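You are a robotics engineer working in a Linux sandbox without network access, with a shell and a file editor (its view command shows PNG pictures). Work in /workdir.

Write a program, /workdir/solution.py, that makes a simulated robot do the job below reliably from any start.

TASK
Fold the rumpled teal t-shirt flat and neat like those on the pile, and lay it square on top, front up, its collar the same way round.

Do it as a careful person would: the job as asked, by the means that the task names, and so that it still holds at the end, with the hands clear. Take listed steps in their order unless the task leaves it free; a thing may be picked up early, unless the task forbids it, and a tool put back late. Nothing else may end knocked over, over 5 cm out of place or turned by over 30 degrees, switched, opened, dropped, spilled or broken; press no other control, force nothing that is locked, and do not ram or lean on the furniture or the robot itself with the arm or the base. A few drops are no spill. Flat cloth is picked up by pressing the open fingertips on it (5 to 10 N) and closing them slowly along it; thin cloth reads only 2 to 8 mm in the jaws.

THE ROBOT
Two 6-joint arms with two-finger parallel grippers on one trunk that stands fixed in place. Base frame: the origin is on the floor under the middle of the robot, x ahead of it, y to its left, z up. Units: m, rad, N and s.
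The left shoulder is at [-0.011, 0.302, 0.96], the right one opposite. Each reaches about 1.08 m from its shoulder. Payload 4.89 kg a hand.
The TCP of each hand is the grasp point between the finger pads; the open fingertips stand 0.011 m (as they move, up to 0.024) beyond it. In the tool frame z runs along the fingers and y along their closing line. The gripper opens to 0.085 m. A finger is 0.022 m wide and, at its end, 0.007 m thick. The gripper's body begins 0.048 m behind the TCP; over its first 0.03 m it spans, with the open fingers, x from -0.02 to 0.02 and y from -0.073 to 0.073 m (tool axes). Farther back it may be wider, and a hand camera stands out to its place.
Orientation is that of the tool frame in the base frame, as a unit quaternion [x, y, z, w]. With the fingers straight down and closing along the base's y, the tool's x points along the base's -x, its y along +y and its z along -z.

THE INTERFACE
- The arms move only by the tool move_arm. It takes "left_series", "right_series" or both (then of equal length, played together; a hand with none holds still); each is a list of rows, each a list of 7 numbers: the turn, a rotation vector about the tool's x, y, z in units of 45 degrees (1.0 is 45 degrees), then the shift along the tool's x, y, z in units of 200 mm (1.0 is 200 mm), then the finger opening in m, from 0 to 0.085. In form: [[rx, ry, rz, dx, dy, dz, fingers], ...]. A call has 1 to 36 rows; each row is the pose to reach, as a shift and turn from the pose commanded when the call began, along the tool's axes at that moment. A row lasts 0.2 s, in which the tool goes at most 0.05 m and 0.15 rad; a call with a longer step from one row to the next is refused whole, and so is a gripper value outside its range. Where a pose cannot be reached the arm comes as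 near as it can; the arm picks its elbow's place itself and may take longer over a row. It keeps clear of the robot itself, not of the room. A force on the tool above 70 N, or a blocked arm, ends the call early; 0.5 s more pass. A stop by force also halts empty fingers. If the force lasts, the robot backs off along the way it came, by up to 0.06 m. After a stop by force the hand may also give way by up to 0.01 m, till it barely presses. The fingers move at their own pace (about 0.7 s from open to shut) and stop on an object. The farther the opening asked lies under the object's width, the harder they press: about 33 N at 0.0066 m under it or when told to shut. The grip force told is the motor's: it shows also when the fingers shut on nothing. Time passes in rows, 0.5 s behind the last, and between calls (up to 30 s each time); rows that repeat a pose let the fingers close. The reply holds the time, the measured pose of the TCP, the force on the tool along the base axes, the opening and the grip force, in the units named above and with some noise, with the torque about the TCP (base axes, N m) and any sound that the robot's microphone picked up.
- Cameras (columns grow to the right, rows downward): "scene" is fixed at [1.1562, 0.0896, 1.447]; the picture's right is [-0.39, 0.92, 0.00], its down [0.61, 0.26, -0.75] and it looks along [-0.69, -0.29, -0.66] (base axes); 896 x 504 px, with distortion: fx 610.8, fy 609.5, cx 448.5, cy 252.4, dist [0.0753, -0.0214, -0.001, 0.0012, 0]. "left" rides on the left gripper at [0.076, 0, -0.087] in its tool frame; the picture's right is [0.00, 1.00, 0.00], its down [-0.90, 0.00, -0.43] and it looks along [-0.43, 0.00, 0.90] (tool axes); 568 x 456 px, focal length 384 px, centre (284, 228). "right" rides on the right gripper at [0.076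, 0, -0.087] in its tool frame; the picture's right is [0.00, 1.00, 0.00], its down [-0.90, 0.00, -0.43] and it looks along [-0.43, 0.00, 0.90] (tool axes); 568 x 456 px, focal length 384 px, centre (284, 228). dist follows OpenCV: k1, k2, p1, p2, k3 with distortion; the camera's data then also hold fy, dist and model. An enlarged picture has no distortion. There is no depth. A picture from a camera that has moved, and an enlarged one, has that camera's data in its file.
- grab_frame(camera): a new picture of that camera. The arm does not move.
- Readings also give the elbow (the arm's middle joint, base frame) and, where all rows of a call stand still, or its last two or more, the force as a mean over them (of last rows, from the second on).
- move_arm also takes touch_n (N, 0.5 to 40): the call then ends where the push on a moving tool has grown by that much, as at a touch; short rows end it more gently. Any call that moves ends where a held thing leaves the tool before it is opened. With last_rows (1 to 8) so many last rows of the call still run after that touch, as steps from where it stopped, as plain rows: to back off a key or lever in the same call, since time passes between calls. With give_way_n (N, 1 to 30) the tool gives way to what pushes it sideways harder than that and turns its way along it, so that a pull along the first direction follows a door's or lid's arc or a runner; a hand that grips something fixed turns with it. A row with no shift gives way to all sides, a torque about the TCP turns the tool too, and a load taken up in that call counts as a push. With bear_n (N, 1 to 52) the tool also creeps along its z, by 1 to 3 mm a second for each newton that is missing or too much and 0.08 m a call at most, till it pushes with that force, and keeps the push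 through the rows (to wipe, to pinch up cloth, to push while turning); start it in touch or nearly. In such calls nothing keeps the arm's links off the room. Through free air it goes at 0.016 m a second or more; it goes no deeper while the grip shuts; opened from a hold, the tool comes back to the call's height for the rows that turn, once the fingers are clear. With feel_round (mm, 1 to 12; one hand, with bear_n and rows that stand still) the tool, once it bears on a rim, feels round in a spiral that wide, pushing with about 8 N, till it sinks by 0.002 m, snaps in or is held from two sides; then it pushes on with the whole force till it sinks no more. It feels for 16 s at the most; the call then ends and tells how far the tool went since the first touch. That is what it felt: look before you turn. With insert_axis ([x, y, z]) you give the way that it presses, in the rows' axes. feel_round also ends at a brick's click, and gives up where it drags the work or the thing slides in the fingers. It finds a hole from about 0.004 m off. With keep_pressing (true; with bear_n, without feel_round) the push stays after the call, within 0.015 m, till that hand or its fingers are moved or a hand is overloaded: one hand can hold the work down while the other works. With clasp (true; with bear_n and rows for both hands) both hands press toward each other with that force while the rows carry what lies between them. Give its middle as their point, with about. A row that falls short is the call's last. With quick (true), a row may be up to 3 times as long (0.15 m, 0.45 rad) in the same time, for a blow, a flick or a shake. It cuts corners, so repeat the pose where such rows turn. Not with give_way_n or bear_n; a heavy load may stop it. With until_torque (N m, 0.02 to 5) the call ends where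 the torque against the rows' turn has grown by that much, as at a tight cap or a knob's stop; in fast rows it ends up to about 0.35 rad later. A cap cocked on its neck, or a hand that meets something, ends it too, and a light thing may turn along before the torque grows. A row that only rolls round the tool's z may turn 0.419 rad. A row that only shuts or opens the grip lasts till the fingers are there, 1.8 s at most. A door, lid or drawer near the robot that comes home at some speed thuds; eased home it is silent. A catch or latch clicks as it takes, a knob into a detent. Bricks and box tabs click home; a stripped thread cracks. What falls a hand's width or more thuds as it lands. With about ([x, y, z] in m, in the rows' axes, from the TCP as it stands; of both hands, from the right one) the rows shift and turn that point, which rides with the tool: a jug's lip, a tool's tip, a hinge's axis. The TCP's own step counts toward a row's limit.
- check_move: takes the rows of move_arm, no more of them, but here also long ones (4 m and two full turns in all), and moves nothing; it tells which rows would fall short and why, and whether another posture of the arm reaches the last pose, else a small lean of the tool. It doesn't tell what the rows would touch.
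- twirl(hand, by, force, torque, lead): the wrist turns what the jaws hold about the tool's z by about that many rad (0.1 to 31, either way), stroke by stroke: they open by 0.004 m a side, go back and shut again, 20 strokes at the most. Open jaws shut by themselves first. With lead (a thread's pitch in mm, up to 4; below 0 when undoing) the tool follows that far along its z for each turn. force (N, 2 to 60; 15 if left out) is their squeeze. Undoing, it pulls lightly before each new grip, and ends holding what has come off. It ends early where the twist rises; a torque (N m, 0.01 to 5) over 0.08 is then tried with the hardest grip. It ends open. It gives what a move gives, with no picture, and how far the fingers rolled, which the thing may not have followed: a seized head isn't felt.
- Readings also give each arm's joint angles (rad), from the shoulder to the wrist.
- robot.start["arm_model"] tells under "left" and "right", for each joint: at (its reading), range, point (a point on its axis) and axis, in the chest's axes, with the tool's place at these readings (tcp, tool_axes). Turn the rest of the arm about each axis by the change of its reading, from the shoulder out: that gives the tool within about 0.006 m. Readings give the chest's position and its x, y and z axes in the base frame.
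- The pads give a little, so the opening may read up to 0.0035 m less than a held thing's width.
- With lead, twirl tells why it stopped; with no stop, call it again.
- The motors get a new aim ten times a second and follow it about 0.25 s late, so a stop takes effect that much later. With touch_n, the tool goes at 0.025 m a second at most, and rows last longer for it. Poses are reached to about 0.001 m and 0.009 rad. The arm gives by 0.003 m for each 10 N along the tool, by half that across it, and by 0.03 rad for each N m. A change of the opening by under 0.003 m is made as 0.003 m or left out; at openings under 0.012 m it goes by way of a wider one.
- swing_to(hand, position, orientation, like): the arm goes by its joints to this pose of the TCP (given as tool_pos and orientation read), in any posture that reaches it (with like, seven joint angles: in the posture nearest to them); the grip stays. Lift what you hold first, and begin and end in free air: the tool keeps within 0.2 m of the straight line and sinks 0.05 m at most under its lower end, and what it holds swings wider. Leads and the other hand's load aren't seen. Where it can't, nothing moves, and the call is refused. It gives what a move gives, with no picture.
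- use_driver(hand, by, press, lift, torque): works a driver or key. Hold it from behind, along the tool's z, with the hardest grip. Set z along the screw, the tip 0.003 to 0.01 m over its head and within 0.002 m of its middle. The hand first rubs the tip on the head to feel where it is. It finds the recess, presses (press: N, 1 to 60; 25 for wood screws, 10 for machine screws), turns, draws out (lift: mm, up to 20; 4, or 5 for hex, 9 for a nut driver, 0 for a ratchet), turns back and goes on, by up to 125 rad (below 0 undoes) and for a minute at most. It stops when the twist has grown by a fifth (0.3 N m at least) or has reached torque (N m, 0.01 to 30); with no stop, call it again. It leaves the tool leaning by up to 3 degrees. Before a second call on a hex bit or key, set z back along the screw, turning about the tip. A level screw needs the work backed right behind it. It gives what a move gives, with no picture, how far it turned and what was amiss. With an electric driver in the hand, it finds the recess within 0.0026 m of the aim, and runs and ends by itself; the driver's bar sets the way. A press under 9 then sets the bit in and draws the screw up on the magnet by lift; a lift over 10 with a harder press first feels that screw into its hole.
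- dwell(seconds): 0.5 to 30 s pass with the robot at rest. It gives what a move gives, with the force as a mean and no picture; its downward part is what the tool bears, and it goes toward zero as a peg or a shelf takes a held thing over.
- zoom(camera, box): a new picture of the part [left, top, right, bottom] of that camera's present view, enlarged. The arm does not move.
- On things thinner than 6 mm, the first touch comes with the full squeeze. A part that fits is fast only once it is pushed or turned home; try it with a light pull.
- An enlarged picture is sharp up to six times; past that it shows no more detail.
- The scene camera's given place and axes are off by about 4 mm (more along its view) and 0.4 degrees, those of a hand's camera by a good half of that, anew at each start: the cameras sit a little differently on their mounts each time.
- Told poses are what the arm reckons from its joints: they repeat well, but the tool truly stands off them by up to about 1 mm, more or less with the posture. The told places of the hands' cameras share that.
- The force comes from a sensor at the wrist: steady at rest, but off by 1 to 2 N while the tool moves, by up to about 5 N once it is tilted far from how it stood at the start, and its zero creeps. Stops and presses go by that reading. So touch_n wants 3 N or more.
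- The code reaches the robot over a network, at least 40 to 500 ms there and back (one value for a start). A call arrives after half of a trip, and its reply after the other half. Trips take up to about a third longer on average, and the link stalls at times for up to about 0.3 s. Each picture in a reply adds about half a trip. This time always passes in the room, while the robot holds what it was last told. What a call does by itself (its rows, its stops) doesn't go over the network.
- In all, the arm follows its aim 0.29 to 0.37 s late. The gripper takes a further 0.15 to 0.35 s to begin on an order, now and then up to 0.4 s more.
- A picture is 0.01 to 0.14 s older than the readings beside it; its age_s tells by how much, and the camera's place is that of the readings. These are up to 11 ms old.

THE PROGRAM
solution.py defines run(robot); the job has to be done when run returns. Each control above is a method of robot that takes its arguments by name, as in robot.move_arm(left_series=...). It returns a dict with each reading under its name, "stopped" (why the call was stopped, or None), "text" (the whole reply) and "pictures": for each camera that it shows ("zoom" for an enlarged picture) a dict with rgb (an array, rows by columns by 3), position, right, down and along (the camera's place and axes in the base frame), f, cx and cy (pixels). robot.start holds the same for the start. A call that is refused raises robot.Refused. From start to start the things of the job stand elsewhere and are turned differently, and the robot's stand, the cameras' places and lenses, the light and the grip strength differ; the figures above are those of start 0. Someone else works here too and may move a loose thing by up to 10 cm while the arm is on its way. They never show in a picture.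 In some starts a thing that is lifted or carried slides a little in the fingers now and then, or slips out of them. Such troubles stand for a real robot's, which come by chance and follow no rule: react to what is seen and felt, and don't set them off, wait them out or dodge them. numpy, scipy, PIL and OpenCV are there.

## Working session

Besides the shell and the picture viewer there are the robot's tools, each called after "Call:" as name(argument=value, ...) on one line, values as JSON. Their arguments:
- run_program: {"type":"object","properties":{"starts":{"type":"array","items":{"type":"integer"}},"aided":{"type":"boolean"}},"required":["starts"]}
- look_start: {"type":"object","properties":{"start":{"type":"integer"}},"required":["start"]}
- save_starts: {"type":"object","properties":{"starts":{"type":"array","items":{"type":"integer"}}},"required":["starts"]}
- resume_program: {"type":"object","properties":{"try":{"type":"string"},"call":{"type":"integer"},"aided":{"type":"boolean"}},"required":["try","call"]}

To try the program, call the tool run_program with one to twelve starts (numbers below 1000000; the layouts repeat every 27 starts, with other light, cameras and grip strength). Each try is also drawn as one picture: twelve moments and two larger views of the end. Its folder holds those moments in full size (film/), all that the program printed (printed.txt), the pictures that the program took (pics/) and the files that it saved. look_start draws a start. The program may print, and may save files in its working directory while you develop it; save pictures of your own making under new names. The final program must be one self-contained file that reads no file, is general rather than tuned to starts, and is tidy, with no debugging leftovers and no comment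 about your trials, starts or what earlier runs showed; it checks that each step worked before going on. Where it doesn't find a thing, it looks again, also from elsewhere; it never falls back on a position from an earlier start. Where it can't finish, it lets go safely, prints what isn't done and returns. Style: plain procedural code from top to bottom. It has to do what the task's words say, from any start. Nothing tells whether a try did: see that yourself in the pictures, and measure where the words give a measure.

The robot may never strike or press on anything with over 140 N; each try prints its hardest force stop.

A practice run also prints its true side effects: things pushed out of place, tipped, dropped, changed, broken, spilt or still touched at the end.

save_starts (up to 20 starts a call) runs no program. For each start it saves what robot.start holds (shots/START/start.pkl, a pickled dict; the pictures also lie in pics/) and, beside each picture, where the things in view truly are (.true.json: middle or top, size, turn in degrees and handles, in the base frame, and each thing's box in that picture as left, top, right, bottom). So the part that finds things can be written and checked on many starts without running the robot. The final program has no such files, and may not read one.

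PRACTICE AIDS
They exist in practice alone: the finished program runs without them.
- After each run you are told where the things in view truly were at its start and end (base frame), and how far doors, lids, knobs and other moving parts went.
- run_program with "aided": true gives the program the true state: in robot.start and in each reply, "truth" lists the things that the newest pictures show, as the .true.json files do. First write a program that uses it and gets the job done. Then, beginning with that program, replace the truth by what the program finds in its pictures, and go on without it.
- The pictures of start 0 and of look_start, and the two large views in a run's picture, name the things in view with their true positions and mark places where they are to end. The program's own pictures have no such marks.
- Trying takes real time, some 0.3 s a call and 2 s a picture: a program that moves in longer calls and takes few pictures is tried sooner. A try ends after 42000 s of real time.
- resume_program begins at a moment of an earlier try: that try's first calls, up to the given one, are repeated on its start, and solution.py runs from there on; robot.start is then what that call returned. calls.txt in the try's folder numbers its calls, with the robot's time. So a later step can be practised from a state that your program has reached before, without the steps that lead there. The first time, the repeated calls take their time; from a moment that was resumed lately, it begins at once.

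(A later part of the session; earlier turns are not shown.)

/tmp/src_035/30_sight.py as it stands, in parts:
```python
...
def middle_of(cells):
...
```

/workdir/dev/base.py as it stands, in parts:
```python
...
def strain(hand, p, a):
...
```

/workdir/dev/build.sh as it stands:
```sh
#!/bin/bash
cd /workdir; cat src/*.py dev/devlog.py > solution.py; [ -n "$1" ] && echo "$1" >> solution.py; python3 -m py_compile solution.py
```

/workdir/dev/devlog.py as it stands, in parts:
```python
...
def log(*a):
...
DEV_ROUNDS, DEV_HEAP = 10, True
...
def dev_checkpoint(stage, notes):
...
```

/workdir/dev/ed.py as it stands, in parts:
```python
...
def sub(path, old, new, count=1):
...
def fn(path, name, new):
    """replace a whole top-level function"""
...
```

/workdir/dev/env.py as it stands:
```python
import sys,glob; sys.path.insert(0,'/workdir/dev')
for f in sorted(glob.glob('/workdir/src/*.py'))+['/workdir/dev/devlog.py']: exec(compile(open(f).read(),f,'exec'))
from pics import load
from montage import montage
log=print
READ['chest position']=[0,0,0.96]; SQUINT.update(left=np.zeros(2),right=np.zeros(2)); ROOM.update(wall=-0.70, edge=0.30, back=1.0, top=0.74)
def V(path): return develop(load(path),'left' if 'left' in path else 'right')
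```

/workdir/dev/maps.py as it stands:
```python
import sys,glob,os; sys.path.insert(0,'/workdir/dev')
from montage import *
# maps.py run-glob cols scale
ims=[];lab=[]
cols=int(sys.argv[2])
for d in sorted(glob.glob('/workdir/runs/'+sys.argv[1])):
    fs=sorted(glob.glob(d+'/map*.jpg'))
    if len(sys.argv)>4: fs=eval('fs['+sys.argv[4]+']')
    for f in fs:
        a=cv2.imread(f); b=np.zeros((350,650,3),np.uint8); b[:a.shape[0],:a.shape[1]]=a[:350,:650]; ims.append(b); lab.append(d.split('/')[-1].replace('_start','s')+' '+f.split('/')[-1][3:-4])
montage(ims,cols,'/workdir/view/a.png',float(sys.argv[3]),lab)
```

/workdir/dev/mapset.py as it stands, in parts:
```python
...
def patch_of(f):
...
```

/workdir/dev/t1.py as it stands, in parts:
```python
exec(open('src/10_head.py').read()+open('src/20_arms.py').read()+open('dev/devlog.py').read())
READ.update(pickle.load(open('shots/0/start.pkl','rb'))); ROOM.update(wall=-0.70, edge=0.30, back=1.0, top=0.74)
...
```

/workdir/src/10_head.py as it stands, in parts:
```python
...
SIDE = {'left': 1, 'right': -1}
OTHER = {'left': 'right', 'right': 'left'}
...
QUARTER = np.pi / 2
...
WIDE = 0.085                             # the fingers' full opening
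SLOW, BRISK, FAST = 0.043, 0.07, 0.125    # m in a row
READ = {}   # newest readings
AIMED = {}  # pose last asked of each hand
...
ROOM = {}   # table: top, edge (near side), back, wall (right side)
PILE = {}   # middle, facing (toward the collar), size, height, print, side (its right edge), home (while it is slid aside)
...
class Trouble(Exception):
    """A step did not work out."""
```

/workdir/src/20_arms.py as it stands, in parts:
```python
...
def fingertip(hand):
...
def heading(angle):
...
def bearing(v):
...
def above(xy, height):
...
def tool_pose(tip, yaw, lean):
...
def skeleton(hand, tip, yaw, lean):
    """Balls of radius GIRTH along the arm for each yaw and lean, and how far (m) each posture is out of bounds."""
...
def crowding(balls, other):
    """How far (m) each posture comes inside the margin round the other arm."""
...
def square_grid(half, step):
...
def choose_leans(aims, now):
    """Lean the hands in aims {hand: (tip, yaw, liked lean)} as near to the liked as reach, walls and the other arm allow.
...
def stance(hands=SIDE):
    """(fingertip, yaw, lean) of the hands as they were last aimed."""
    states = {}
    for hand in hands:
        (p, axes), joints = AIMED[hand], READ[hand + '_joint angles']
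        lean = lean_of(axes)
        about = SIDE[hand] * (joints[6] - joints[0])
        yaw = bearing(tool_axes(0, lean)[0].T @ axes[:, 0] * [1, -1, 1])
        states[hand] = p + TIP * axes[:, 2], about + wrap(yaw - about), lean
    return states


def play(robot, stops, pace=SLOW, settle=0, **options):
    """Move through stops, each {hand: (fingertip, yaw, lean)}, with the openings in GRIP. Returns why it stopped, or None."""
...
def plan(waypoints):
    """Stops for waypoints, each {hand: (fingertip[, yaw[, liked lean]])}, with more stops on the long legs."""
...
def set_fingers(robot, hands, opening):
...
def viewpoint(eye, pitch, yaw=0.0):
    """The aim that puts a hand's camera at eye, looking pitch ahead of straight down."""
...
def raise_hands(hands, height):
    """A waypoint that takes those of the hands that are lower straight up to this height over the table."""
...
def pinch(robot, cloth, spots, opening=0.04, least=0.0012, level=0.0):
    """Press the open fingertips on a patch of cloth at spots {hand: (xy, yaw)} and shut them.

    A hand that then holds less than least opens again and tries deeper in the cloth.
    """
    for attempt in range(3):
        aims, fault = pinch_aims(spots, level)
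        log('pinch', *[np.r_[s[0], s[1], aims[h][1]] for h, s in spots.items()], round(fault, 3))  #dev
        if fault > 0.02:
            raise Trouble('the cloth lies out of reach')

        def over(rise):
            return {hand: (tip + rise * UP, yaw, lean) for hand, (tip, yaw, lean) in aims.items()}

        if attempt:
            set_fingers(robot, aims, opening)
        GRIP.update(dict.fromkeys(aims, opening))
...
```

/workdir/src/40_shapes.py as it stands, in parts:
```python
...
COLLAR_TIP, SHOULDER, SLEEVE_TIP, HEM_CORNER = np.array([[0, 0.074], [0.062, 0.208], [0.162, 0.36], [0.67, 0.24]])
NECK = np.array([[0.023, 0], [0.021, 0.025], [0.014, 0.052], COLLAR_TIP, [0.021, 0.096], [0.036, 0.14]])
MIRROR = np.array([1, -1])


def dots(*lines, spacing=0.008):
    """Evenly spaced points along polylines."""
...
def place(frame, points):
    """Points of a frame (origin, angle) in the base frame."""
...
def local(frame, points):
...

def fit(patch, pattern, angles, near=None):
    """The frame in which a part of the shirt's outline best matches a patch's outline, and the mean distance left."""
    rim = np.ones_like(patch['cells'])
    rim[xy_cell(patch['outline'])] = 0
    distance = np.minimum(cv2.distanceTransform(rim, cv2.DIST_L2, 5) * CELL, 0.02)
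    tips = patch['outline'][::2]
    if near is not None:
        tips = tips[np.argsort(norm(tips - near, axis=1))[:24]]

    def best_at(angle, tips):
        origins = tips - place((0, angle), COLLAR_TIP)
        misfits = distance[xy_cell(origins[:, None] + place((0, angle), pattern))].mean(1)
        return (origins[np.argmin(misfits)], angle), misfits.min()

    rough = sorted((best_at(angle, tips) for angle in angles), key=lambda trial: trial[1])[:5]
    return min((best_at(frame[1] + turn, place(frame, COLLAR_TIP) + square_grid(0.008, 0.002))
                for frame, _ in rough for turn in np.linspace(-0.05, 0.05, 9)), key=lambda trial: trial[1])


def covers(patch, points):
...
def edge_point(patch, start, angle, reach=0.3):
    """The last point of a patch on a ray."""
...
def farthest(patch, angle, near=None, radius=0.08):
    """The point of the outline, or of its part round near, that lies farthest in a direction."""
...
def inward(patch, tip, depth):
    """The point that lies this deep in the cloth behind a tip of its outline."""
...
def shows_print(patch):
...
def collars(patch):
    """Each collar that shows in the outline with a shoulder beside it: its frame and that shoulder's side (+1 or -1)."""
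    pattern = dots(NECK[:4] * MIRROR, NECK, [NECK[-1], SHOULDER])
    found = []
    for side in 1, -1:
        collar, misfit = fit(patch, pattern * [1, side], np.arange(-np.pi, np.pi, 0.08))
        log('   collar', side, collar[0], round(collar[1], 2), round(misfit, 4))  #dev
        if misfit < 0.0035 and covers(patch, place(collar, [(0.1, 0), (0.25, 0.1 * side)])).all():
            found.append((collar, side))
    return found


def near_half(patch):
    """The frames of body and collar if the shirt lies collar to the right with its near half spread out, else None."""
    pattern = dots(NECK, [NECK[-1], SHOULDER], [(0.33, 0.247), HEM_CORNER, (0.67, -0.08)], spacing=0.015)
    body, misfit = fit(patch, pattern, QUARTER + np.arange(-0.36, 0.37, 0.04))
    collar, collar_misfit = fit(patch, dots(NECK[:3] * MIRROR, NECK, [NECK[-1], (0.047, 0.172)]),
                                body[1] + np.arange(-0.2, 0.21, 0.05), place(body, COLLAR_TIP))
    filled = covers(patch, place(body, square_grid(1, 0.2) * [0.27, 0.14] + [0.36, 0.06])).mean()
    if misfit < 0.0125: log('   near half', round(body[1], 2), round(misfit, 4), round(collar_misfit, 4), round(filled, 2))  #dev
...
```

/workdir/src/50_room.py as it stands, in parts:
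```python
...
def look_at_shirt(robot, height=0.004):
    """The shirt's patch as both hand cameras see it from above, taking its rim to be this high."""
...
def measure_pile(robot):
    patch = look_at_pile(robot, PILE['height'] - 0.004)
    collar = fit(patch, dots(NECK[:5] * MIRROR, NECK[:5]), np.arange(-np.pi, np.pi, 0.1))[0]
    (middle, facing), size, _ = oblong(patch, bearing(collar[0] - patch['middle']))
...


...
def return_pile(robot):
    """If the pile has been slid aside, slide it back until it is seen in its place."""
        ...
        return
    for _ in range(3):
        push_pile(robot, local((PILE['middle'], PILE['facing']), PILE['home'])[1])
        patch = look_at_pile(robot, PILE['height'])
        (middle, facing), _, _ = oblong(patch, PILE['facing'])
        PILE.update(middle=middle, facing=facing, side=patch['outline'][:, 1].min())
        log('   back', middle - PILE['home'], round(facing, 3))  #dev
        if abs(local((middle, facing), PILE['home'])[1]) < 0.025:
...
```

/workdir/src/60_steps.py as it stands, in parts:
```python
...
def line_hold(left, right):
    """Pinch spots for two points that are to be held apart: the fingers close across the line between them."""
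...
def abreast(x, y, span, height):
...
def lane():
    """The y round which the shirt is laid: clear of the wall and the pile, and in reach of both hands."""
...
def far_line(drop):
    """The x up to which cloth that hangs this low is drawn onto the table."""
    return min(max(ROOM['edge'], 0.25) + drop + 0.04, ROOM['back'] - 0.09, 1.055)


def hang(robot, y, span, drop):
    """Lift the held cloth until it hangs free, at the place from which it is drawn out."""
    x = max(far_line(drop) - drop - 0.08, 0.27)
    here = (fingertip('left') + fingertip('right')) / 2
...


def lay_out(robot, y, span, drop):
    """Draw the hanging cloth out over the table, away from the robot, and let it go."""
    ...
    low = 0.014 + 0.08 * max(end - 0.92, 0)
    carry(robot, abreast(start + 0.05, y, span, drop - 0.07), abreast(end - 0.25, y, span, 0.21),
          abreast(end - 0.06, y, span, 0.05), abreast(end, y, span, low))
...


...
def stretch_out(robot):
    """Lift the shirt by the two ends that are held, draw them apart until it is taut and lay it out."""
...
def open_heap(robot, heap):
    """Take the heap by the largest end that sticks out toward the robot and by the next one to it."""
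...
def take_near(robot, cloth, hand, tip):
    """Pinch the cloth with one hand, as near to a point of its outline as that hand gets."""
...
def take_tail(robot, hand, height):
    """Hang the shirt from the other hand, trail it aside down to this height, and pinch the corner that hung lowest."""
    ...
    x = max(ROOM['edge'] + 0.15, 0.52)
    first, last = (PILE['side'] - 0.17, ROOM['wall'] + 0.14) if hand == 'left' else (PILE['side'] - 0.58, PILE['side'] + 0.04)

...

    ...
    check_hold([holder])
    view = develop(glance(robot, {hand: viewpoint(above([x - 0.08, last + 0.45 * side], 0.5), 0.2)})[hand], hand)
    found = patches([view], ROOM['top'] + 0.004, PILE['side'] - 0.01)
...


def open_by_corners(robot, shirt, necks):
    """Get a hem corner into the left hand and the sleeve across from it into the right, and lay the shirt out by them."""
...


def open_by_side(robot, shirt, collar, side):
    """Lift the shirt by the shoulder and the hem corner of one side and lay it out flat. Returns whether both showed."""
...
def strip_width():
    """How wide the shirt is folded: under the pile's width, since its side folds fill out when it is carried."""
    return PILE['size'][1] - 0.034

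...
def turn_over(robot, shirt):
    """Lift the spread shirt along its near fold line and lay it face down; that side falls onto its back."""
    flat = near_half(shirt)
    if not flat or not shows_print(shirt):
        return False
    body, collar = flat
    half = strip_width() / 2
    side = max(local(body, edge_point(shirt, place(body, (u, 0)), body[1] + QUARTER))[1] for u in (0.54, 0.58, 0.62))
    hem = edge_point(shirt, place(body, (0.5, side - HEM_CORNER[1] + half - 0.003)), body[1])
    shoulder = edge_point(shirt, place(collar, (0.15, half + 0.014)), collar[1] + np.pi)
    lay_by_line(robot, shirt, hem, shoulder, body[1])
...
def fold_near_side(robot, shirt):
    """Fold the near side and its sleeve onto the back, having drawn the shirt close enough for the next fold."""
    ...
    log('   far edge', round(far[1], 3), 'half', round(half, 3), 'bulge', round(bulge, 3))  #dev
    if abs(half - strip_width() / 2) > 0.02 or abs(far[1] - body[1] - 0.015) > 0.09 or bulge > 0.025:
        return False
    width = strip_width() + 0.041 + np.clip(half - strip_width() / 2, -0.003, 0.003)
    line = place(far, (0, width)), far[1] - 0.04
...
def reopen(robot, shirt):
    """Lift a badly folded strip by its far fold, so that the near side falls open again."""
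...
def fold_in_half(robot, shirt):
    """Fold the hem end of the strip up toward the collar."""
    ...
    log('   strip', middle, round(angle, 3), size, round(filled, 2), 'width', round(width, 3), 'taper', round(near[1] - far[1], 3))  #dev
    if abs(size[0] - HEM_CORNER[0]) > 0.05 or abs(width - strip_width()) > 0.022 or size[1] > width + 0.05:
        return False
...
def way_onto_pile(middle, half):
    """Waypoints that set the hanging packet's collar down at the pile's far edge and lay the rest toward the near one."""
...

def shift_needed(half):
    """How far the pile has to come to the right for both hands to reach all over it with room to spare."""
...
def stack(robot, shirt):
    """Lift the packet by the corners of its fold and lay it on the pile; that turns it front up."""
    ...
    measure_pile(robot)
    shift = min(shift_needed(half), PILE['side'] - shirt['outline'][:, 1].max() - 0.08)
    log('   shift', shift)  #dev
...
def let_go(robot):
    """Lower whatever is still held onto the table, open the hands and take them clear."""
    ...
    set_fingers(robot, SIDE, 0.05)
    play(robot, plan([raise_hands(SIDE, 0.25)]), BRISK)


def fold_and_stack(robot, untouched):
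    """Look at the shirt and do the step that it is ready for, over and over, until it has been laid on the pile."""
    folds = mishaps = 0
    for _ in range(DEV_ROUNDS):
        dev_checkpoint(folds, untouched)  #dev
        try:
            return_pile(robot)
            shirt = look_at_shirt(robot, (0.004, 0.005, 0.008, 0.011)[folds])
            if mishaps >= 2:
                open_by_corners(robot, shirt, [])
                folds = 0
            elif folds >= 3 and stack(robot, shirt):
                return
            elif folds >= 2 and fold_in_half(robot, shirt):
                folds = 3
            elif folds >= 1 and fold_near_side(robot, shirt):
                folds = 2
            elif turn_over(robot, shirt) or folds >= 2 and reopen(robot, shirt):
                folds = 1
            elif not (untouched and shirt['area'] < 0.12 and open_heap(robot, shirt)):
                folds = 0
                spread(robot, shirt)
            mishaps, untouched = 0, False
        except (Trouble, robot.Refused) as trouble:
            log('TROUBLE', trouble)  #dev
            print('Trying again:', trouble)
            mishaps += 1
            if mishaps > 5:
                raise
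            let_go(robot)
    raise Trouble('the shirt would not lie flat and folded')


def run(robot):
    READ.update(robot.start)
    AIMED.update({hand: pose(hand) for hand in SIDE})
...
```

View /workdir/runs/036_start12/film.png

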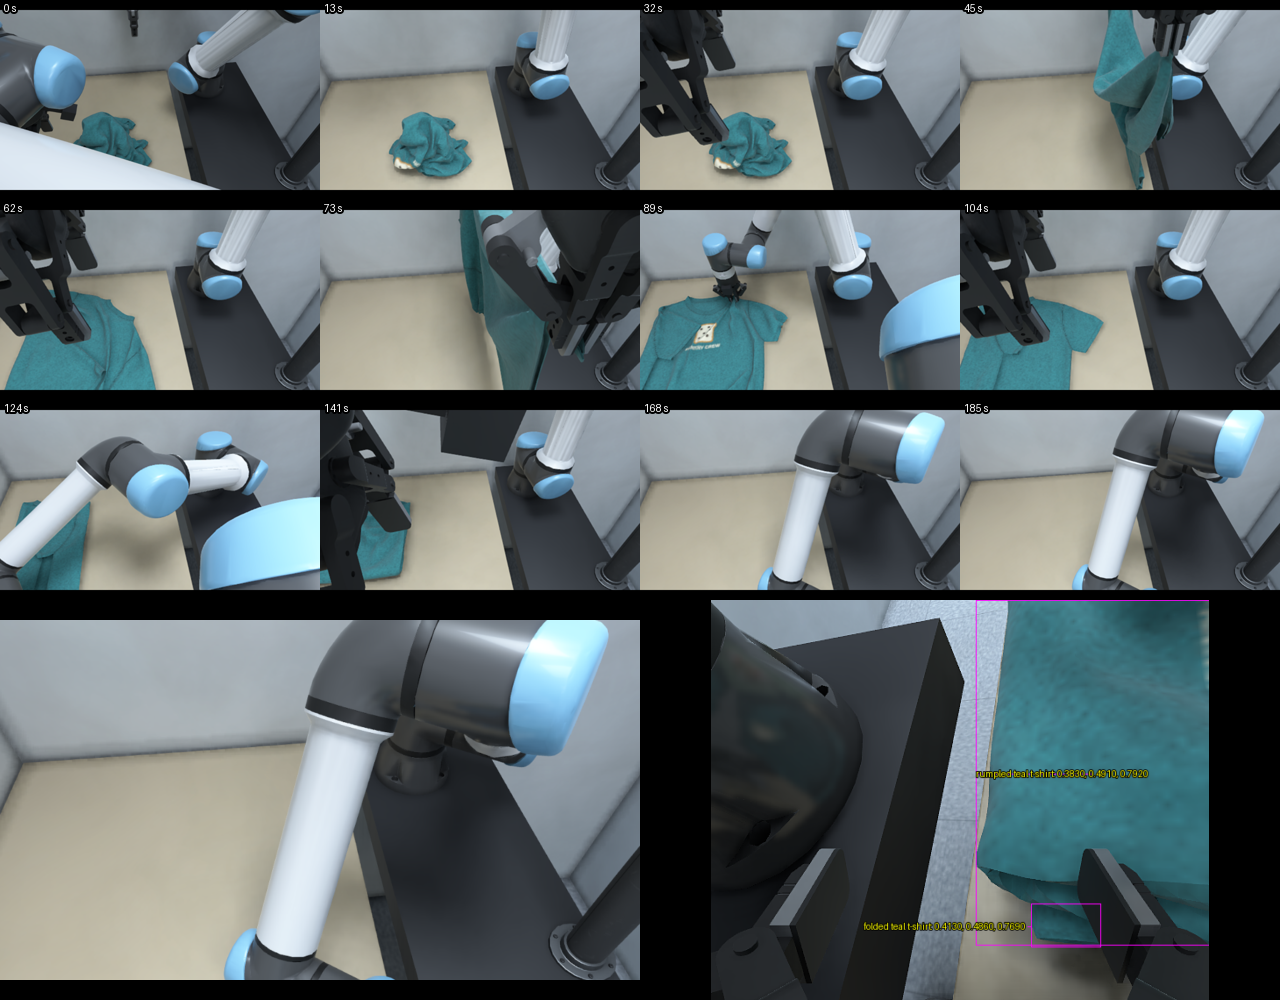

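```bash
cd /workdir && cat > /tmp/t.py <<'E'
exec(open('/workdir/dev/env.py').read())
G=square_grid(1.1,0.05)
def best(tl,tr,yl,yr,wy=0.25,liked=0.3):
    bl,fl=skeleton('left',tl,yl,G); br,fr=skeleton('right',tr,yr,G)
    c=(G[:,0]-liked)**2+wy*G[:,1]**2
    il=np.flatnonzero(fl<1e-4); ir=np.flatnonzero(fr<1e-4); il=il[np.argsort(c[il])][:500]
    res=(9,None,None)
    for i in il:
        if c[i]>res[0]: break
        k=c[i]+c[ir]+100*crowding(br[ir],bl[i]); j=np.argmin(k)
        if k[j]<res[0]: res=(round(k[j],2),G[i].round(2),G[ir[j]].round(2))
    return res
for xe in 0.2,0.25:
  ROOM.update(edge=xe,back=xe+0.68,wall=-0.6)
  for y in np.arange(0.55,0.05,-0.06):
    x=xe+0.057
    print(xe,round(y,2),*[best(above([x,y+0.108],0.06),above([x,y-0.108],0.06),*yy) for yy in ((-QUARTER,-QUARTER),(-QUARTER,QUARTER))])
E
python3 /tmp/t.py | sed 's/array//g'
```

```text
0.2 0.55 (0.93, ([-0.3,  0.1]), ([-0.45,  0.2 ])) (0.93, ([-0.3,  0.1]), ([-0.45,  0.2 ]))
0.2 0.49 (0.98, ([-0.05, -0.3 ]), ([-0.45,  1.05])) (0.51, ([-0.05, -0.3 ]), ([0.  , 1.05]))
0.2 0.43 (0.54, ([-0.05, -0.55]), ([0.1, 1.1])) (0.32, ([-0.05, -0.55]), ([0.3, 0.7]))
0.2 0.37 (0.44, ([-0.1 , -0.75]), ([0.25, 0.75])) (0.32, ([-0.1 , -0.75]), ([0.3 , 0.25]))
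0.2 0.31 (0.48, ([-0.15, -1.  ]), ([0.3 , 0.35])) (0.45, ([-0.15, -1.  ]), ([0.3, 0. ]))
0.2 0.25 (0.46, ([-0.3,  0.6]), ([0.35, 0.15])) (0.41, ([-0.15,  0.8 ]), ([0.4, 0.4]))
0.2 0.19 (0.27, ([-0.05,  0.6 ]), ([0.4 , 0.45])) (0.23, ([-0.05,  0.6 ]), ([0.35, 0.2 ]))
0.2 0.13 (0.14, ([0. , 0.4]), ([0.3, 0.2])) (0.1, ([0.15, 0.5 ]), ([0.3, 0.2]))
0.2 0.07 (0.03, ([0.2, 0.3]), ([0.3 , 0.05])) (0.03, ([0.3 , 0.35]), ([0.3, 0.1]))
0.25 0.55 (0.35, ([ 0.1, -0.1]), ([-0.25,  0.2 ])) (0.35, ([ 0.1, -0.1]), ([-0.25,  0.2 ]))
0.25 0.49 (0.34, ([ 0.05, -0.25]), ([-0.15,  0.5 ])) (0.26, ([ 0.1, -0.3]), ([0.1, 0.8]))
0.25 0.43 (0.31, ([ 0.1, -0.5]), ([-0.15,  0.05])) (0.17, ([ 0.1, -0.5]), ([0.25, 0.5 ]))
0.25 0.37 (0.28, ([ 0.05, -0.7 ]), ([0.1 , 0.45])) (0.19, ([ 0.05, -0.7 ]), ([0.3, 0.2]))
0.25 0.31 (0.31, ([-0.05, -0.85]), ([0.25, 0.15])) (0.3, ([-0.05, -0.85]), ([0.3, 0. ]))
0.25 0.25 (0.3, ([-0.2 ,  0.45]), ([0.3, 0.1])) (0.28, ([-0.1 ,  0.65]), ([0.35, 0.25]))
0.25 0.19 (0.17, ([-0.05,  0.4 ]), ([0.35, 0.1 ])) (0.15, ([0.05, 0.55]), ([0.35, 0.2 ]))
0.25 0.13 (0.08, ([0.1 , 0.35]), ([0.35, 0.1 ])) (0.06, ([0.15, 0.4 ]), ([0.3, 0.1]))
0.25 0.07 (0.02, ([0.2, 0.2]), ([0.3, 0. ])) (0.02, ([0.2, 0.2]), ([0.3, 0. ]))
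```

```bash
cd /workdir && python3 dev/maps.py '036_start7' 3 0.95 '21:27'; grep -v '\] move' runs/036_start7/log.txt | sed -n '/ 358\./,/ 460\./p' | cut -c1-200 | head -50
```

```text
(no output)
```

View /workdir/view/a.png

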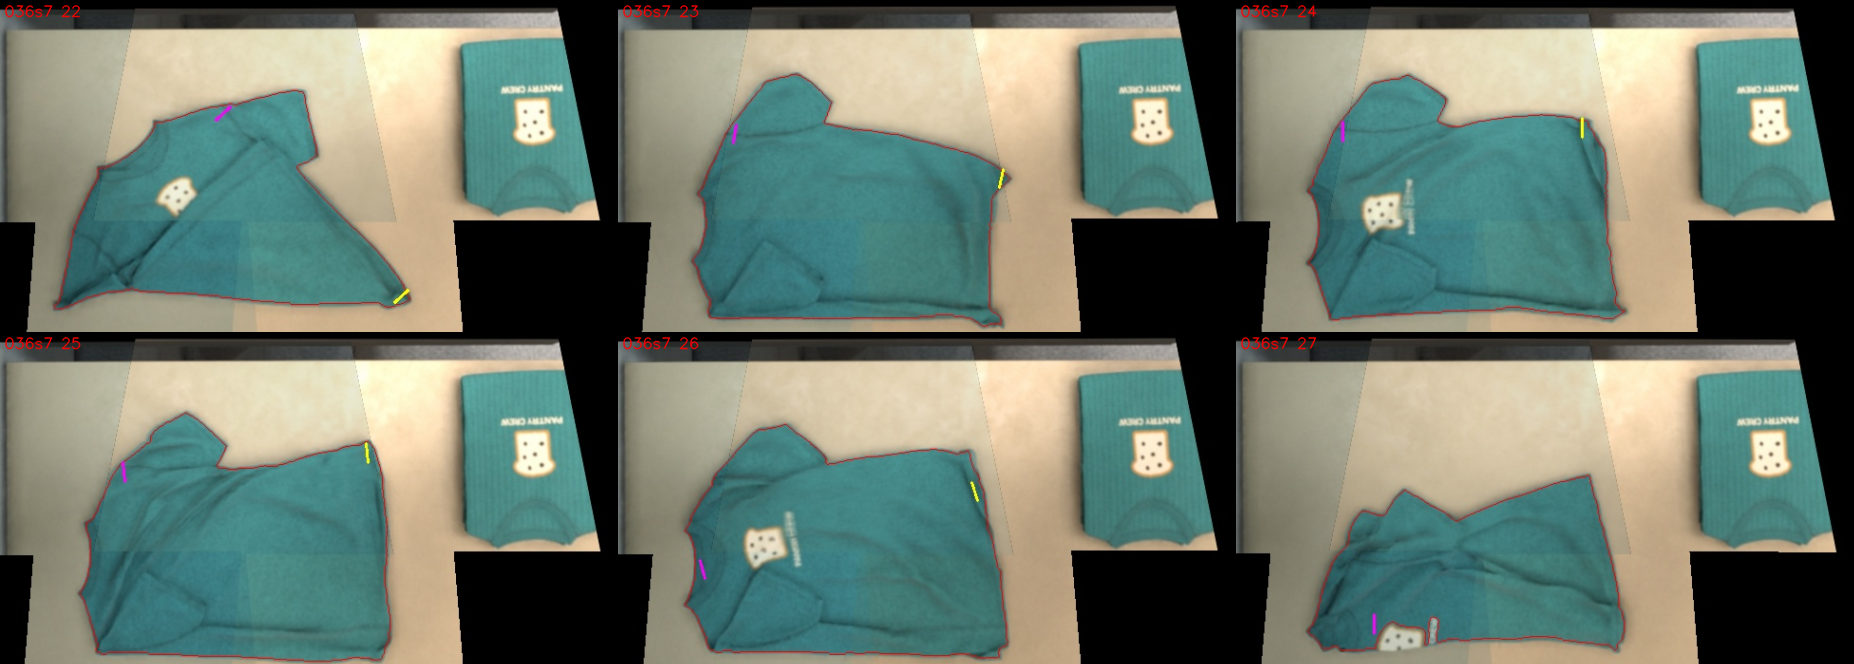

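```bash
cd /workdir && dev/lg 036_start7 352 445 210 | grep -v 'move [2-9] \|collar\|==='
```

```text
356.3] move 20 l [.769 .223 .754] ln[-. .] off[-1 0 0]4 F[.1, .3, -.3] w.0031 r [.77 -.486 .754] ln[.01 -.38] off[0 1 0]6 F[.1, .2, .9] w.0031 
357.9] move 1 l [.769 .223 .753] ln[. -.01] off[-1 0 -1]6 F[.1, .1, -.5] w.0353 r [.77 -.486 .754] ln[.01 -.38] off[0 1 0]5 F[.3, -.5, .4] w.0353 
360.5] truth right [[.459, -.032, .752], [.735, .237, .742], [.325, .001, .741], [.77, -.49, .76]] [.451, -.338, .742] .62 .777
360.5] look .211 cut .0 2 print 52
360.5] side 1 .654 [.631 .248] [.066 .202]
360.5] pinch [.759 .231 -2.371 -2.371] [.373 -.143 .771 .771] .0
364.8] move 13 q r [.374 -.142 .743] ln[. .] off[1 1 1]4 F[-.3, -.7, 3.0] w.04 l [.759 .232 .743] ln[. -.] off[0 0 1]2 F[.4, .1, 2.4] w.04 
366.9] move 1 r [.375 -.142 .744] ln[. .01] off[1 1 3]8 F[-.4, -1.1, 8.9] w.0039 l [.76 .231 .744] ln[. -.] off[1 -1 3]5 F[2.2, -.6, 6.9] w.0036 
370.5] move 14 q l [.269 .193 1.33] ln[-. -.] off[-1 1 -1]6 F[.6, -1.0, -1.2] w.0036 r [.269 -.396 1.33] ln[-.33 -.03] off[-1 0 0]7 F[1.4, .8, -.7] w.0039 
375.6] move 21 l [.794 .192 .754] ln[. .] off[0 0 0]6 F[-.8, -.6, .2] w.0036 r [.794 -.395 .755] ln[. -.04] off[0 1 1]3 F[-.4, -.2, .4] w.0036 
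377.2] move 1 l [.793 .192 .753] ln[. -.] off[-1 0 -1]3 F[.1, .2, -.5] w.0347 r [.795 -.395 .755] ln[.01 -.04] off[1 1 0]4 F[-.2, -.5, .4] w.0347 
380.5] truth right [[.542, .188, .742], [.795, .164, .773], [.655, -.325, .751], [.317, -.278, .741]] [.605, -.435, .742] .73 .778
380.5] look .249 cut .0 2 print 0
380.5] near half 1.36 .0109 .0013 .96
380.5] side 1 .661 [.658 .131] [.061 .204]
380.5] pinch [.511 .194 -1.736 -1.736] [.417 -.367 1.405 1.405] .0
384.2] move 10 q r [.418 -.366 .743] ln[-. -.] off[1 1 1]4 F[-.5, -.5, 2.6] w.04 l [.51 .194 .743] ln[. -.] off[-1 0 1]5 F[.0, .5, 3.1] w.04 
386.9] move 1 r [.418 -.366 .744] ln[.01 .] off[1 1 3]7 F[-.8, .6, 7.5] w.0036 l [.511 .194 .745] ln[.01 -.01] off[0 0 3]11 F[2.6, .4, 8.8] w.0039 
390.5] move 14 q l [.269 .194 1.33] ln[-. -.] off[-1 2 -1]4 F[.5, -.4, -1.8] w.0036 r [.27 -.396 1.329] ln[-.34 -.03] off[0 0 -1]4 F[.9, .2, -.6] w.0036 
395.8] move 21 l [.793 .192 .754] ln[. -.] off[-1 0 -1]4 F[-.1, -.5, -.5] w.0036 r [.794 -.395 .754] ln[. -.04] off[0 1 0]3 F[-.6, -.2, .3] w.0036 
397.4] move 1 l [.793 .192 .753] ln[. -.] off[-1 0 -1]4 F[.1, -.3, -.5] w.0356 r [.794 -.395 .754] ln[.01 -.04] off[0 1 0]4 F[-.1, -.6, .2] w.0356 
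400.0] truth right [[.769, .187, .744], [.44, .158, .742], [.325, -.295, .741], [.651, -.343, .749]] [.615, -.445, .742] .77 .777
400.0] look .261 cut .0 2 print 94
400.0] near half 1.88 .011 .0023 .98
400.0] side 1 .605 [.591 .206] [.063 .203]
400.0] pinch [.405 .115 -1.556 -1.556] [.412 -.388 1.585 1.435] .0
403.7] move 10 q r [.413 -.387 .743] ln[-.02 -.12] off[1 1 0]4 F[-.3, -1.0, 4.4] w.0409 l [.404 .116 .743] ln[.01 -.] off[-1 0 1]10 F[-.2, .8, 5.2] w.0403 
409.5] move 1 r [.413 -.387 .745] ln[-.01 -.11] off[1 1 2]8 F[1.1, .8, 14.3] w.0039 l [.404 .115 .745] ln[. -.] off[0 -1 3]6 F[.9, -.5, 3.4] w.0045 
412.9] move 13 q l [.269 .193 1.329] ln[. -.] off[-1 1 -1]5 F[.5, -2.3, -1.7] w.0045 r [.271 -.396 1.33] ln[-.34 .01] off[0 0 -1]8 F[1.1, 2.4, -.7] w.0039 
418.0] move 21 l [.793 .191 .754] ln[. -.] off[-1 -1 0]4 F[.2, -1.6, -.4] w.0045 r [.794 -.394 .754] ln[. -.03] off[0 2 0]9 F[-.4, 1.2, .3] w.0039 
419.6] move 1 l [.793 .192 .754] ln[. -.] off[-1 0 -1]4 F[.4, -.2, -1.0] w.0356 r [.795 -.395 .754] ln[.01 -.03] off[1 1 0]7 F[.2, -.7, .4] w.0347 
422.2] truth right [[.434, .192, .742], [.75, .208, .755], [.654, -.33, .748], [.338, -.248, .741]] [.61, -.429, .742] .78 .776
422.2] look .268 cut .0 2 print 0
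422.2] near half 1.81 .0062 .0022 .99
422.2] side 1 .633 [.591 .301] [.061 .204]
422.2] pinch [.389 .16 -1.49 -1.49] [.431 -.353 1.651 1.651] .0
425.9] move 10 q r [.432 -.352 .743] ln[. .] off[1 1 1]5 F[-.3, -.8, 2.8] w.0403 l [.389 .16 .743] ln[. -.] off[0 0 1]6 F[.0, .2, 2.1] w.0403 
428.1] move 1 r [.432 -.352 .744] ln[. .] off[1 1 3]3 F[2.3, -.8, 9.6] w.0045 l [.39 .159 .744] ln[.01 -.01] off[0 0 3]12 F[.7, .0, 8.7] w.0045 
431.5] move 13 q l [.269 .194 1.329] ln[-. -.01] off[-1 2 -1]6 F[.8, -1.0, -1.8] w.0039 r [.27 -.396 1.33] ln[-.34 .] off[0 0 0]4 F[.8, .1, -1.0] w.0039 
436.6] move 21 l [.793 .192 .754] ln[-.01 -.] off[-1 0 0]7 F[.5, .0, .0] w.0039 r [.794 -.395 .754] ln[. -.04] off[0 1 0]5 F[-.1, -.4, 1.0] w.0039 
438.2] move 1 l [.792 .192 .753] ln[-. -.] off[-2 0 -1]5 F[.2, .3, -.6] w.0353 r [.794 -.395 .754] ln[. -.04] off[0 1 0]3 F[.1, -.8, .3] w.0353 
440.8] truth right [[.753, .206, .742], [.463, .157, .742], [.348, -.297, .741], [.647, -.332, .747]] [.633, -.457, .742] .78 .776
440.8] look .265 cut .0 2 print 94
440.8] near half 1.88 .0081 .002 .98
440.8] pinch [.471 .138 -1.293 -1.293] [.635 -.435 1.849 1.849] .0
444.4] move 10 q r [.636 -.434 .744] ln[.05 -.17] off[1 1 0]4 F[-.1, -.7, .7] w.0504 l [.471 .138 .742] ln[. -.01] off[-1 0 0]7 F[.3, .6, 2.7] w.0504 
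```

```bash
cd /workdir && python3 - <<'E'
exec(open('dev/ed.py').read())
S='60_steps.py'; H='40_shapes.py'
sub(H,"def fit(patch, pattern, angles, near=None):\n    \"\"\"The frame in which a part of the shirt's outline best matches a patch's outline, and the mean distance left.\"\"\"",
"def fit(patch, pattern, angles, near=None, anchor=COLLAR_TIP):\n    \"\"\"The frame in which a part of the shirt's outline, with anchor on it, best matches a patch's, and the mean distance left.\"\"\"")
sub(H,"origins = tips - place((0, angle), COLLAR_TIP)","origins = tips - place((0, angle), anchor)")
sub(H,"place(frame, COLLAR_TIP) + square_grid","place(frame, anchor) + square_grid")
sub(H,"np.arange(-np.pi, np.pi, 0.08)","ALL_ROUND")
sub('50_room.py',"np.arange(-np.pi, np.pi, 0.1)","ALL_ROUND")
sub(H,"MIRROR = np.array([1, -1])\n","MIRROR = np.array([1, -1])\nALL_ROUND = np.arange(-np.pi, np.pi, 0.08)\n")
sub(H,"def near_half(patch):",'''def hem_corners(patch):
    """The hem's two corners if the lower half of the shirt lies spread out, else none."""
    side = np.array([(0.38, 0.245), HEM_CORNER, (0.67, 0)])
    body, misfit = fit(patch, dots(side, side * MIRROR, spacing=0.025), ALL_ROUND, anchor=HEM_CORNER)
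    log('   hem', round(body[1], 2), round(misfit, 4))  #dev
    if misfit > 0.0105 or not covers(patch, place(body, (0.52, 0))):
        return []
    return [farthest(patch, body[1] + side * np.pi / 4, place(body, HEM_CORNER * [1, side])) for side in (1, -1)]


def near_half(patch):''')
sub(H,"    side = np.array([(0.38, 0.245), HEM_CORNER, (0.67, 0)])\n    body, misfit = fit(patch, dots(side, side * MIRROR,","    half = np.array([(0.38, 0.245), HEM_CORNER, (0.67, 0)])\n    body, misfit = fit(patch, dots(half, half * MIRROR,")
sub(S,"ROOM['back'] - 0.09, 1.055)","ROOM['back'] - 0.075, 1.055)")
sub(S,"- drop - 0.08, 0.27)","- drop - 0.08, 0.24)")
sub(S,"abreast(start + 0.05, y, span, drop - 0.07)","abreast(start + 0.02, y, span, drop - 0.06)")
sub(S,"(PILE['side'] - 0.58, PILE['side'] + 0.04)","(PILE['side'] - 0.62, PILE['side'] - 0.03)")
sub(S,"viewpoint(above([x - 0.08, last + 0.45 * side], 0.5), 0.2)","viewpoint(above([x - 0.08, last + 0.4 * side], 0.58), 0.32)")
fn(S,'open_by_corners','''
def open_by_corners(robot, shirt):
    """Get a hem corner into the left hand and the sleeve across from it into the right, and lay the shirt out by them."""
    corners = hem_corners(shirt)
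    if corners:
        take_near(robot, shirt, 'left', max(corners, key=lambda corner: corner[1] - corner[0]))
    else:
        take_near(robot, shirt, 'right', farthest(shirt, -2.8))
        take_tail(robot, 'left', 0.36)
        set_fingers(robot, ['right'], WIDE)
    take_tail(robot, 'right', 0.55)
    stretch_out(robot)
''')
fn(S,'spread','')
fn(S,'open_by_side','''
def open_by_side(robot, shirt):
    """Lift the shirt by the shoulder and hem corner of one side, if both show, and lay it flat with its collar to the right."""
    for collar, side in collars(shirt):
        angle, mirror = collar[1], [1, side]
        shoulder = edge_point(shirt, place(collar, (0.13, 0.17 * side)), angle + side * 2.68, 0.14)
        corner = farthest(shirt, angle + side * np.pi / 4, place(collar, HEM_CORNER * mirror), 0.16)
        length = norm(corner - place(collar, COLLAR_TIP * mirror))
        log('   side', side, round(length, 3), local(collar, corner), local(collar, shoulder))  #dev
        if (np.sin(angle) > 0 and 0.57 < length < 0.74 and norm(local(collar, corner) - HEM_CORNER * mirror) < 0.15
                and norm(local(collar, shoulder) - SHOULDER * mirror) < 0.05):
            pinch(robot, shirt, line_hold(inward(shirt, corner, 0.018), inward(shirt, shoulder, 0.016)))
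            hang(robot, lane() + 0.03, 0.588, 0.56)
            lay_out(robot, lane() + 0.03, 0.588, 0.56)
            return True
    return False
''')
sub(S,"    if not flat or not shows_print(shirt):\n        return False\n    body, collar = flat\n    half","    if not flat or not shows_print(shirt) or abs(local(flat[1], middle_of(shirt['print']))[1]) > 0.05:\n        return False\n    body, collar = flat\n    half")
sub(S,"PILE['size'][1] - 0.034","PILE['size'][1] - 0.036")
sub(S,"+ half - 0.003)","+ half - 0.005)")
sub(S,"half + 0.014)","half + 0.012)")
sub(S,"strip_width() + 0.041 +","strip_width() + 0.031 +")
sub(S,"abs(width - strip_width()) > 0.022","abs(width - strip_width() - 0.005) > 0.022")
sub(S,"abs(half - strip_width() / 2) > 0.02 or","abs(half - strip_width() / 2) > 0.022 or")
fn(S,'shift_needed','''
def shift_needed(half, most):
    """How far to the right the pile had best be for both hands to lay the packet on it without strain."""
    shifts, costs = np.arange(0, max(most, 0) + 0.01, 0.04), []
    for shift in shifts:
        now, worst = stance(), 0
        for waypoint in way_onto_pile(PILE['middle'] + (shift - 0.04) * heading(PILE['facing'] - QUARTER), half):
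            now, fault = choose_leans(waypoint, now)
            worst = max(worst, fault)
        backward = max(-0.2 - lean @ heading(PILE['facing']) for _, _, lean in now.values())
        costs.append(30 * worst + 2 * max(backward, 0) + shift)
    return shifts[np.argmin(costs)]
''')
sub(S,"shift = min(shift_needed(half), PILE['side'] - shirt['outline'][:, 1].max() - 0.08)","shift = shift_needed(half, PILE['side'] - shirt['outline'][:, 1].max() - 0.075)")
fn(S,'fold_and_stack','''
def fold_and_stack(robot, untouched):
    """Look at the shirt and do the step that it is ready for, over and over, until it has been laid on the pile."""
    folds = flips = mishaps = 0
    for _ in range(DEV_ROUNDS):
        dev_checkpoint(folds, untouched)  #dev
        try:
            return_pile(robot)
            shirt = look_at_shirt(robot, (0.004, 0.005, 0.008, 0.011)[folds])
            if mishaps >= 2:
                folds = flips = 0
                open_by_corners(robot, shirt)
            elif folds >= 3 and stack(robot, shirt):
                return
            elif folds >= 2 and fold_in_half(robot, shirt):
                folds = 3
            elif folds >= 1 and fold_near_side(robot, shirt):
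                folds = 2
            elif turn_over(robot, shirt) or folds >= 2 and reopen(robot, shirt):
                folds = 1
            elif flips < 4 and open_by_side(robot, shirt):
                folds, flips = 0, flips + 1
            elif not (untouched and open_heap(robot, shirt)):
                folds = flips = 0
                open_by_corners(robot, shirt)
            mishaps, untouched = 0, False
        except (Trouble, robot.Refused) as trouble:
            log('TROUBLE', trouble)  #dev
            print('Trying again:', trouble)
            mishaps += 1
            if mishaps > 5:
                raise
            let_go(robot)
    raise Trouble('the shirt would not lie flat and folded')
''')
sub(S,"""    play(robot, plan([raise_hands(SIDE, 0.25)]), BRISK)
""","""    for _ in range(3):
        if not play(robot, plan([raise_hands(SIDE, 0.25)]), BRISK):
            return
        for hand, (tip, yaw, lean) in stance().items():
            play(robot, [{hand: (tip + np.r_[0.05 * heading(bearing(tip - fingertip(OTHER[hand]))), 0.03], yaw, lean)}])
""")
sub('20_arms.py',"if fault > 0.02:","if fault > 0.028:")
E
cat > /tmp/t.py <<'E'
exec(open('/workdir/dev/mapset.py').read())
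import time
for h,s in SIDE.items():
    AIMED[h]=tool_pose(np.array([0.5,0.1+0.4*s,1.2]),0,np.zeros(2)); READ[h+'_joint angles']=[0]*7
for y in 0.387,0.437,0.487:
  out=[]
  for xe in np.arange(0.2,0.61,0.05):
    ROOM.update(edge=xe,back=xe+0.68,wall=y-1.085); PILE.update(middle=np.array([xe+0.21,y]),facing=0.015,size=np.array([0.352,0.277]),height=0.039,side=y-0.14)
    t=time.time(); out.append(round(shift_needed(0.105,y-0.14-(lane()+0.03)-0.075),2))
  print(y,out,time.time()-t)
for f in sorted(glob.glob('runs/036_start24/map*.jpg')+glob.glob('runs/036_start7/map2*.jpg')+glob.glob('runs/036_start3/map*.jpg')):
    p=patch_of(f)
    if p is not None and p['area']>0.1: print(f,end=''); hem_corners(p)
E
python3 /tmp/t.py
```

```text
0.387 [0.24, 0.24, 0.0, 0.0, 0.0, 0.04, 0.08, 0.16, 0.24] 0.1636049747467041
0.437 [0.28, 0.28, 0.0, 0.0, 0.04, 0.08, 0.12, 0.2, 0.28] 0.20181751251220703
0.487 [0.36, 0.32, 0.0, 0.04, 0.08, 0.12, 0.2, 0.24, 0.36] 0.2018904685974121
runs/036_start24/map05.jpg   hem -1.65 0.0065
runs/036_start24/map08.jpg   hem -0.03 0.0069
runs/036_start24/map11.jpg   hem 0.06 0.0093
runs/036_start24/map14.jpg   hem -1.58 0.0043
runs/036_start3/map04.jpg   hem -0.03 0.01
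runs/036_start3/map05.jpg   hem -0.02 0.0072
runs/036_start3/map06.jpg   hem -0.03 0.0065
runs/036_start3/map07.jpg   hem -0.03 0.0077
runs/036_start7/map22.jpg   hem -0.06 0.0101
runs/036_start7/map23.jpg   hem -0.01 0.0074
runs/036_start7/map24.jpg   hem 0.03 0.0086
runs/036_start7/map25.jpg   hem -0.02 0.008
runs/036_start7/map26.jpg   hem -0.01 0.0088
runs/036_start7/map27.jpg   hem -0.03 0.0103
```

```bash
cd /workdir && python3 - <<'E'
exec(open('dev/ed.py').read())
S='60_steps.py'; H='40_shapes.py'
fn(H,'hem_corners','''
def hem_corner(patch):
    """The square corner of a spread hem that points to the robot and to the left, or None."""
    pattern = dots([(0.38, 0.245), HEM_CORNER, (0.67, -0.05)], spacing=0.015)
    body, misfit = fit(patch, pattern, QUARTER + np.arange(-0.4, 0.41, 0.05), farthest(patch, 1.5 * QUARTER), HEM_CORNER)
    log('   hem', round(body[1], 2), round(misfit, 4))  #dev
    return farthest(patch, body[1] + np.pi / 4, place(body, HEM_CORNER)) if misfit < 0.007 and patch['area'] > 0.18 else None
''')
sub(S,'''    corners = hem_corners(shirt)
    if corners:
        take_near(robot, shirt, 'left', max(corners, key=lambda corner: corner[1] - corner[0]))
''','''    corner = hem_corner(shirt)
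    if corner is not None:
        take_near(robot, shirt, 'left', corner)
''')
E
sed -i 's/hem_corners/hem_corner/' /tmp/t.py; python3 /tmp/t.py | tail -14;  rm -rf /tmp/variants; dev/build.sh && python3 dev/fake.py 036_start7 && python3 dev/fake.py 036_start24 && python3 dev/fake.py 036_start6
```

```text
runs/036_start24/map05.jpg   hem 1.48 0.0033
runs/036_start24/map08.jpg   hem 1.52 0.0107
runs/036_start24/map11.jpg   hem 1.2 0.013
runs/036_start24/map14.jpg   hem 1.53 0.0027
runs/036_start3/map04.jpg   hem 1.77 0.0053
runs/036_start3/map05.jpg   hem 1.57 0.0011
runs/036_start3/map06.jpg   hem 1.52 0.0015
runs/036_start3/map07.jpg   hem 1.52 0.0033
runs/036_start7/map22.jpg   hem 1.81 0.0041
runs/036_start7/map23.jpg   hem 1.32 0.0069
runs/036_start7/map24.jpg   hem 1.65 0.0106
runs/036_start7/map25.jpg   hem 1.78 0.0051
runs/036_start7/map26.jpg   hem 1.7 0.0079
runs/036_start7/map27.jpg   hem 1.9 0.0032
Not done: the shirt is not folded on the pile: the shirt would not lie flat and folded.
done 5
Not done: the shirt is not folded on the pile: the shirt would not lie flat and folded.
done 7
The shirt lies folded on the pile.
done 3
```

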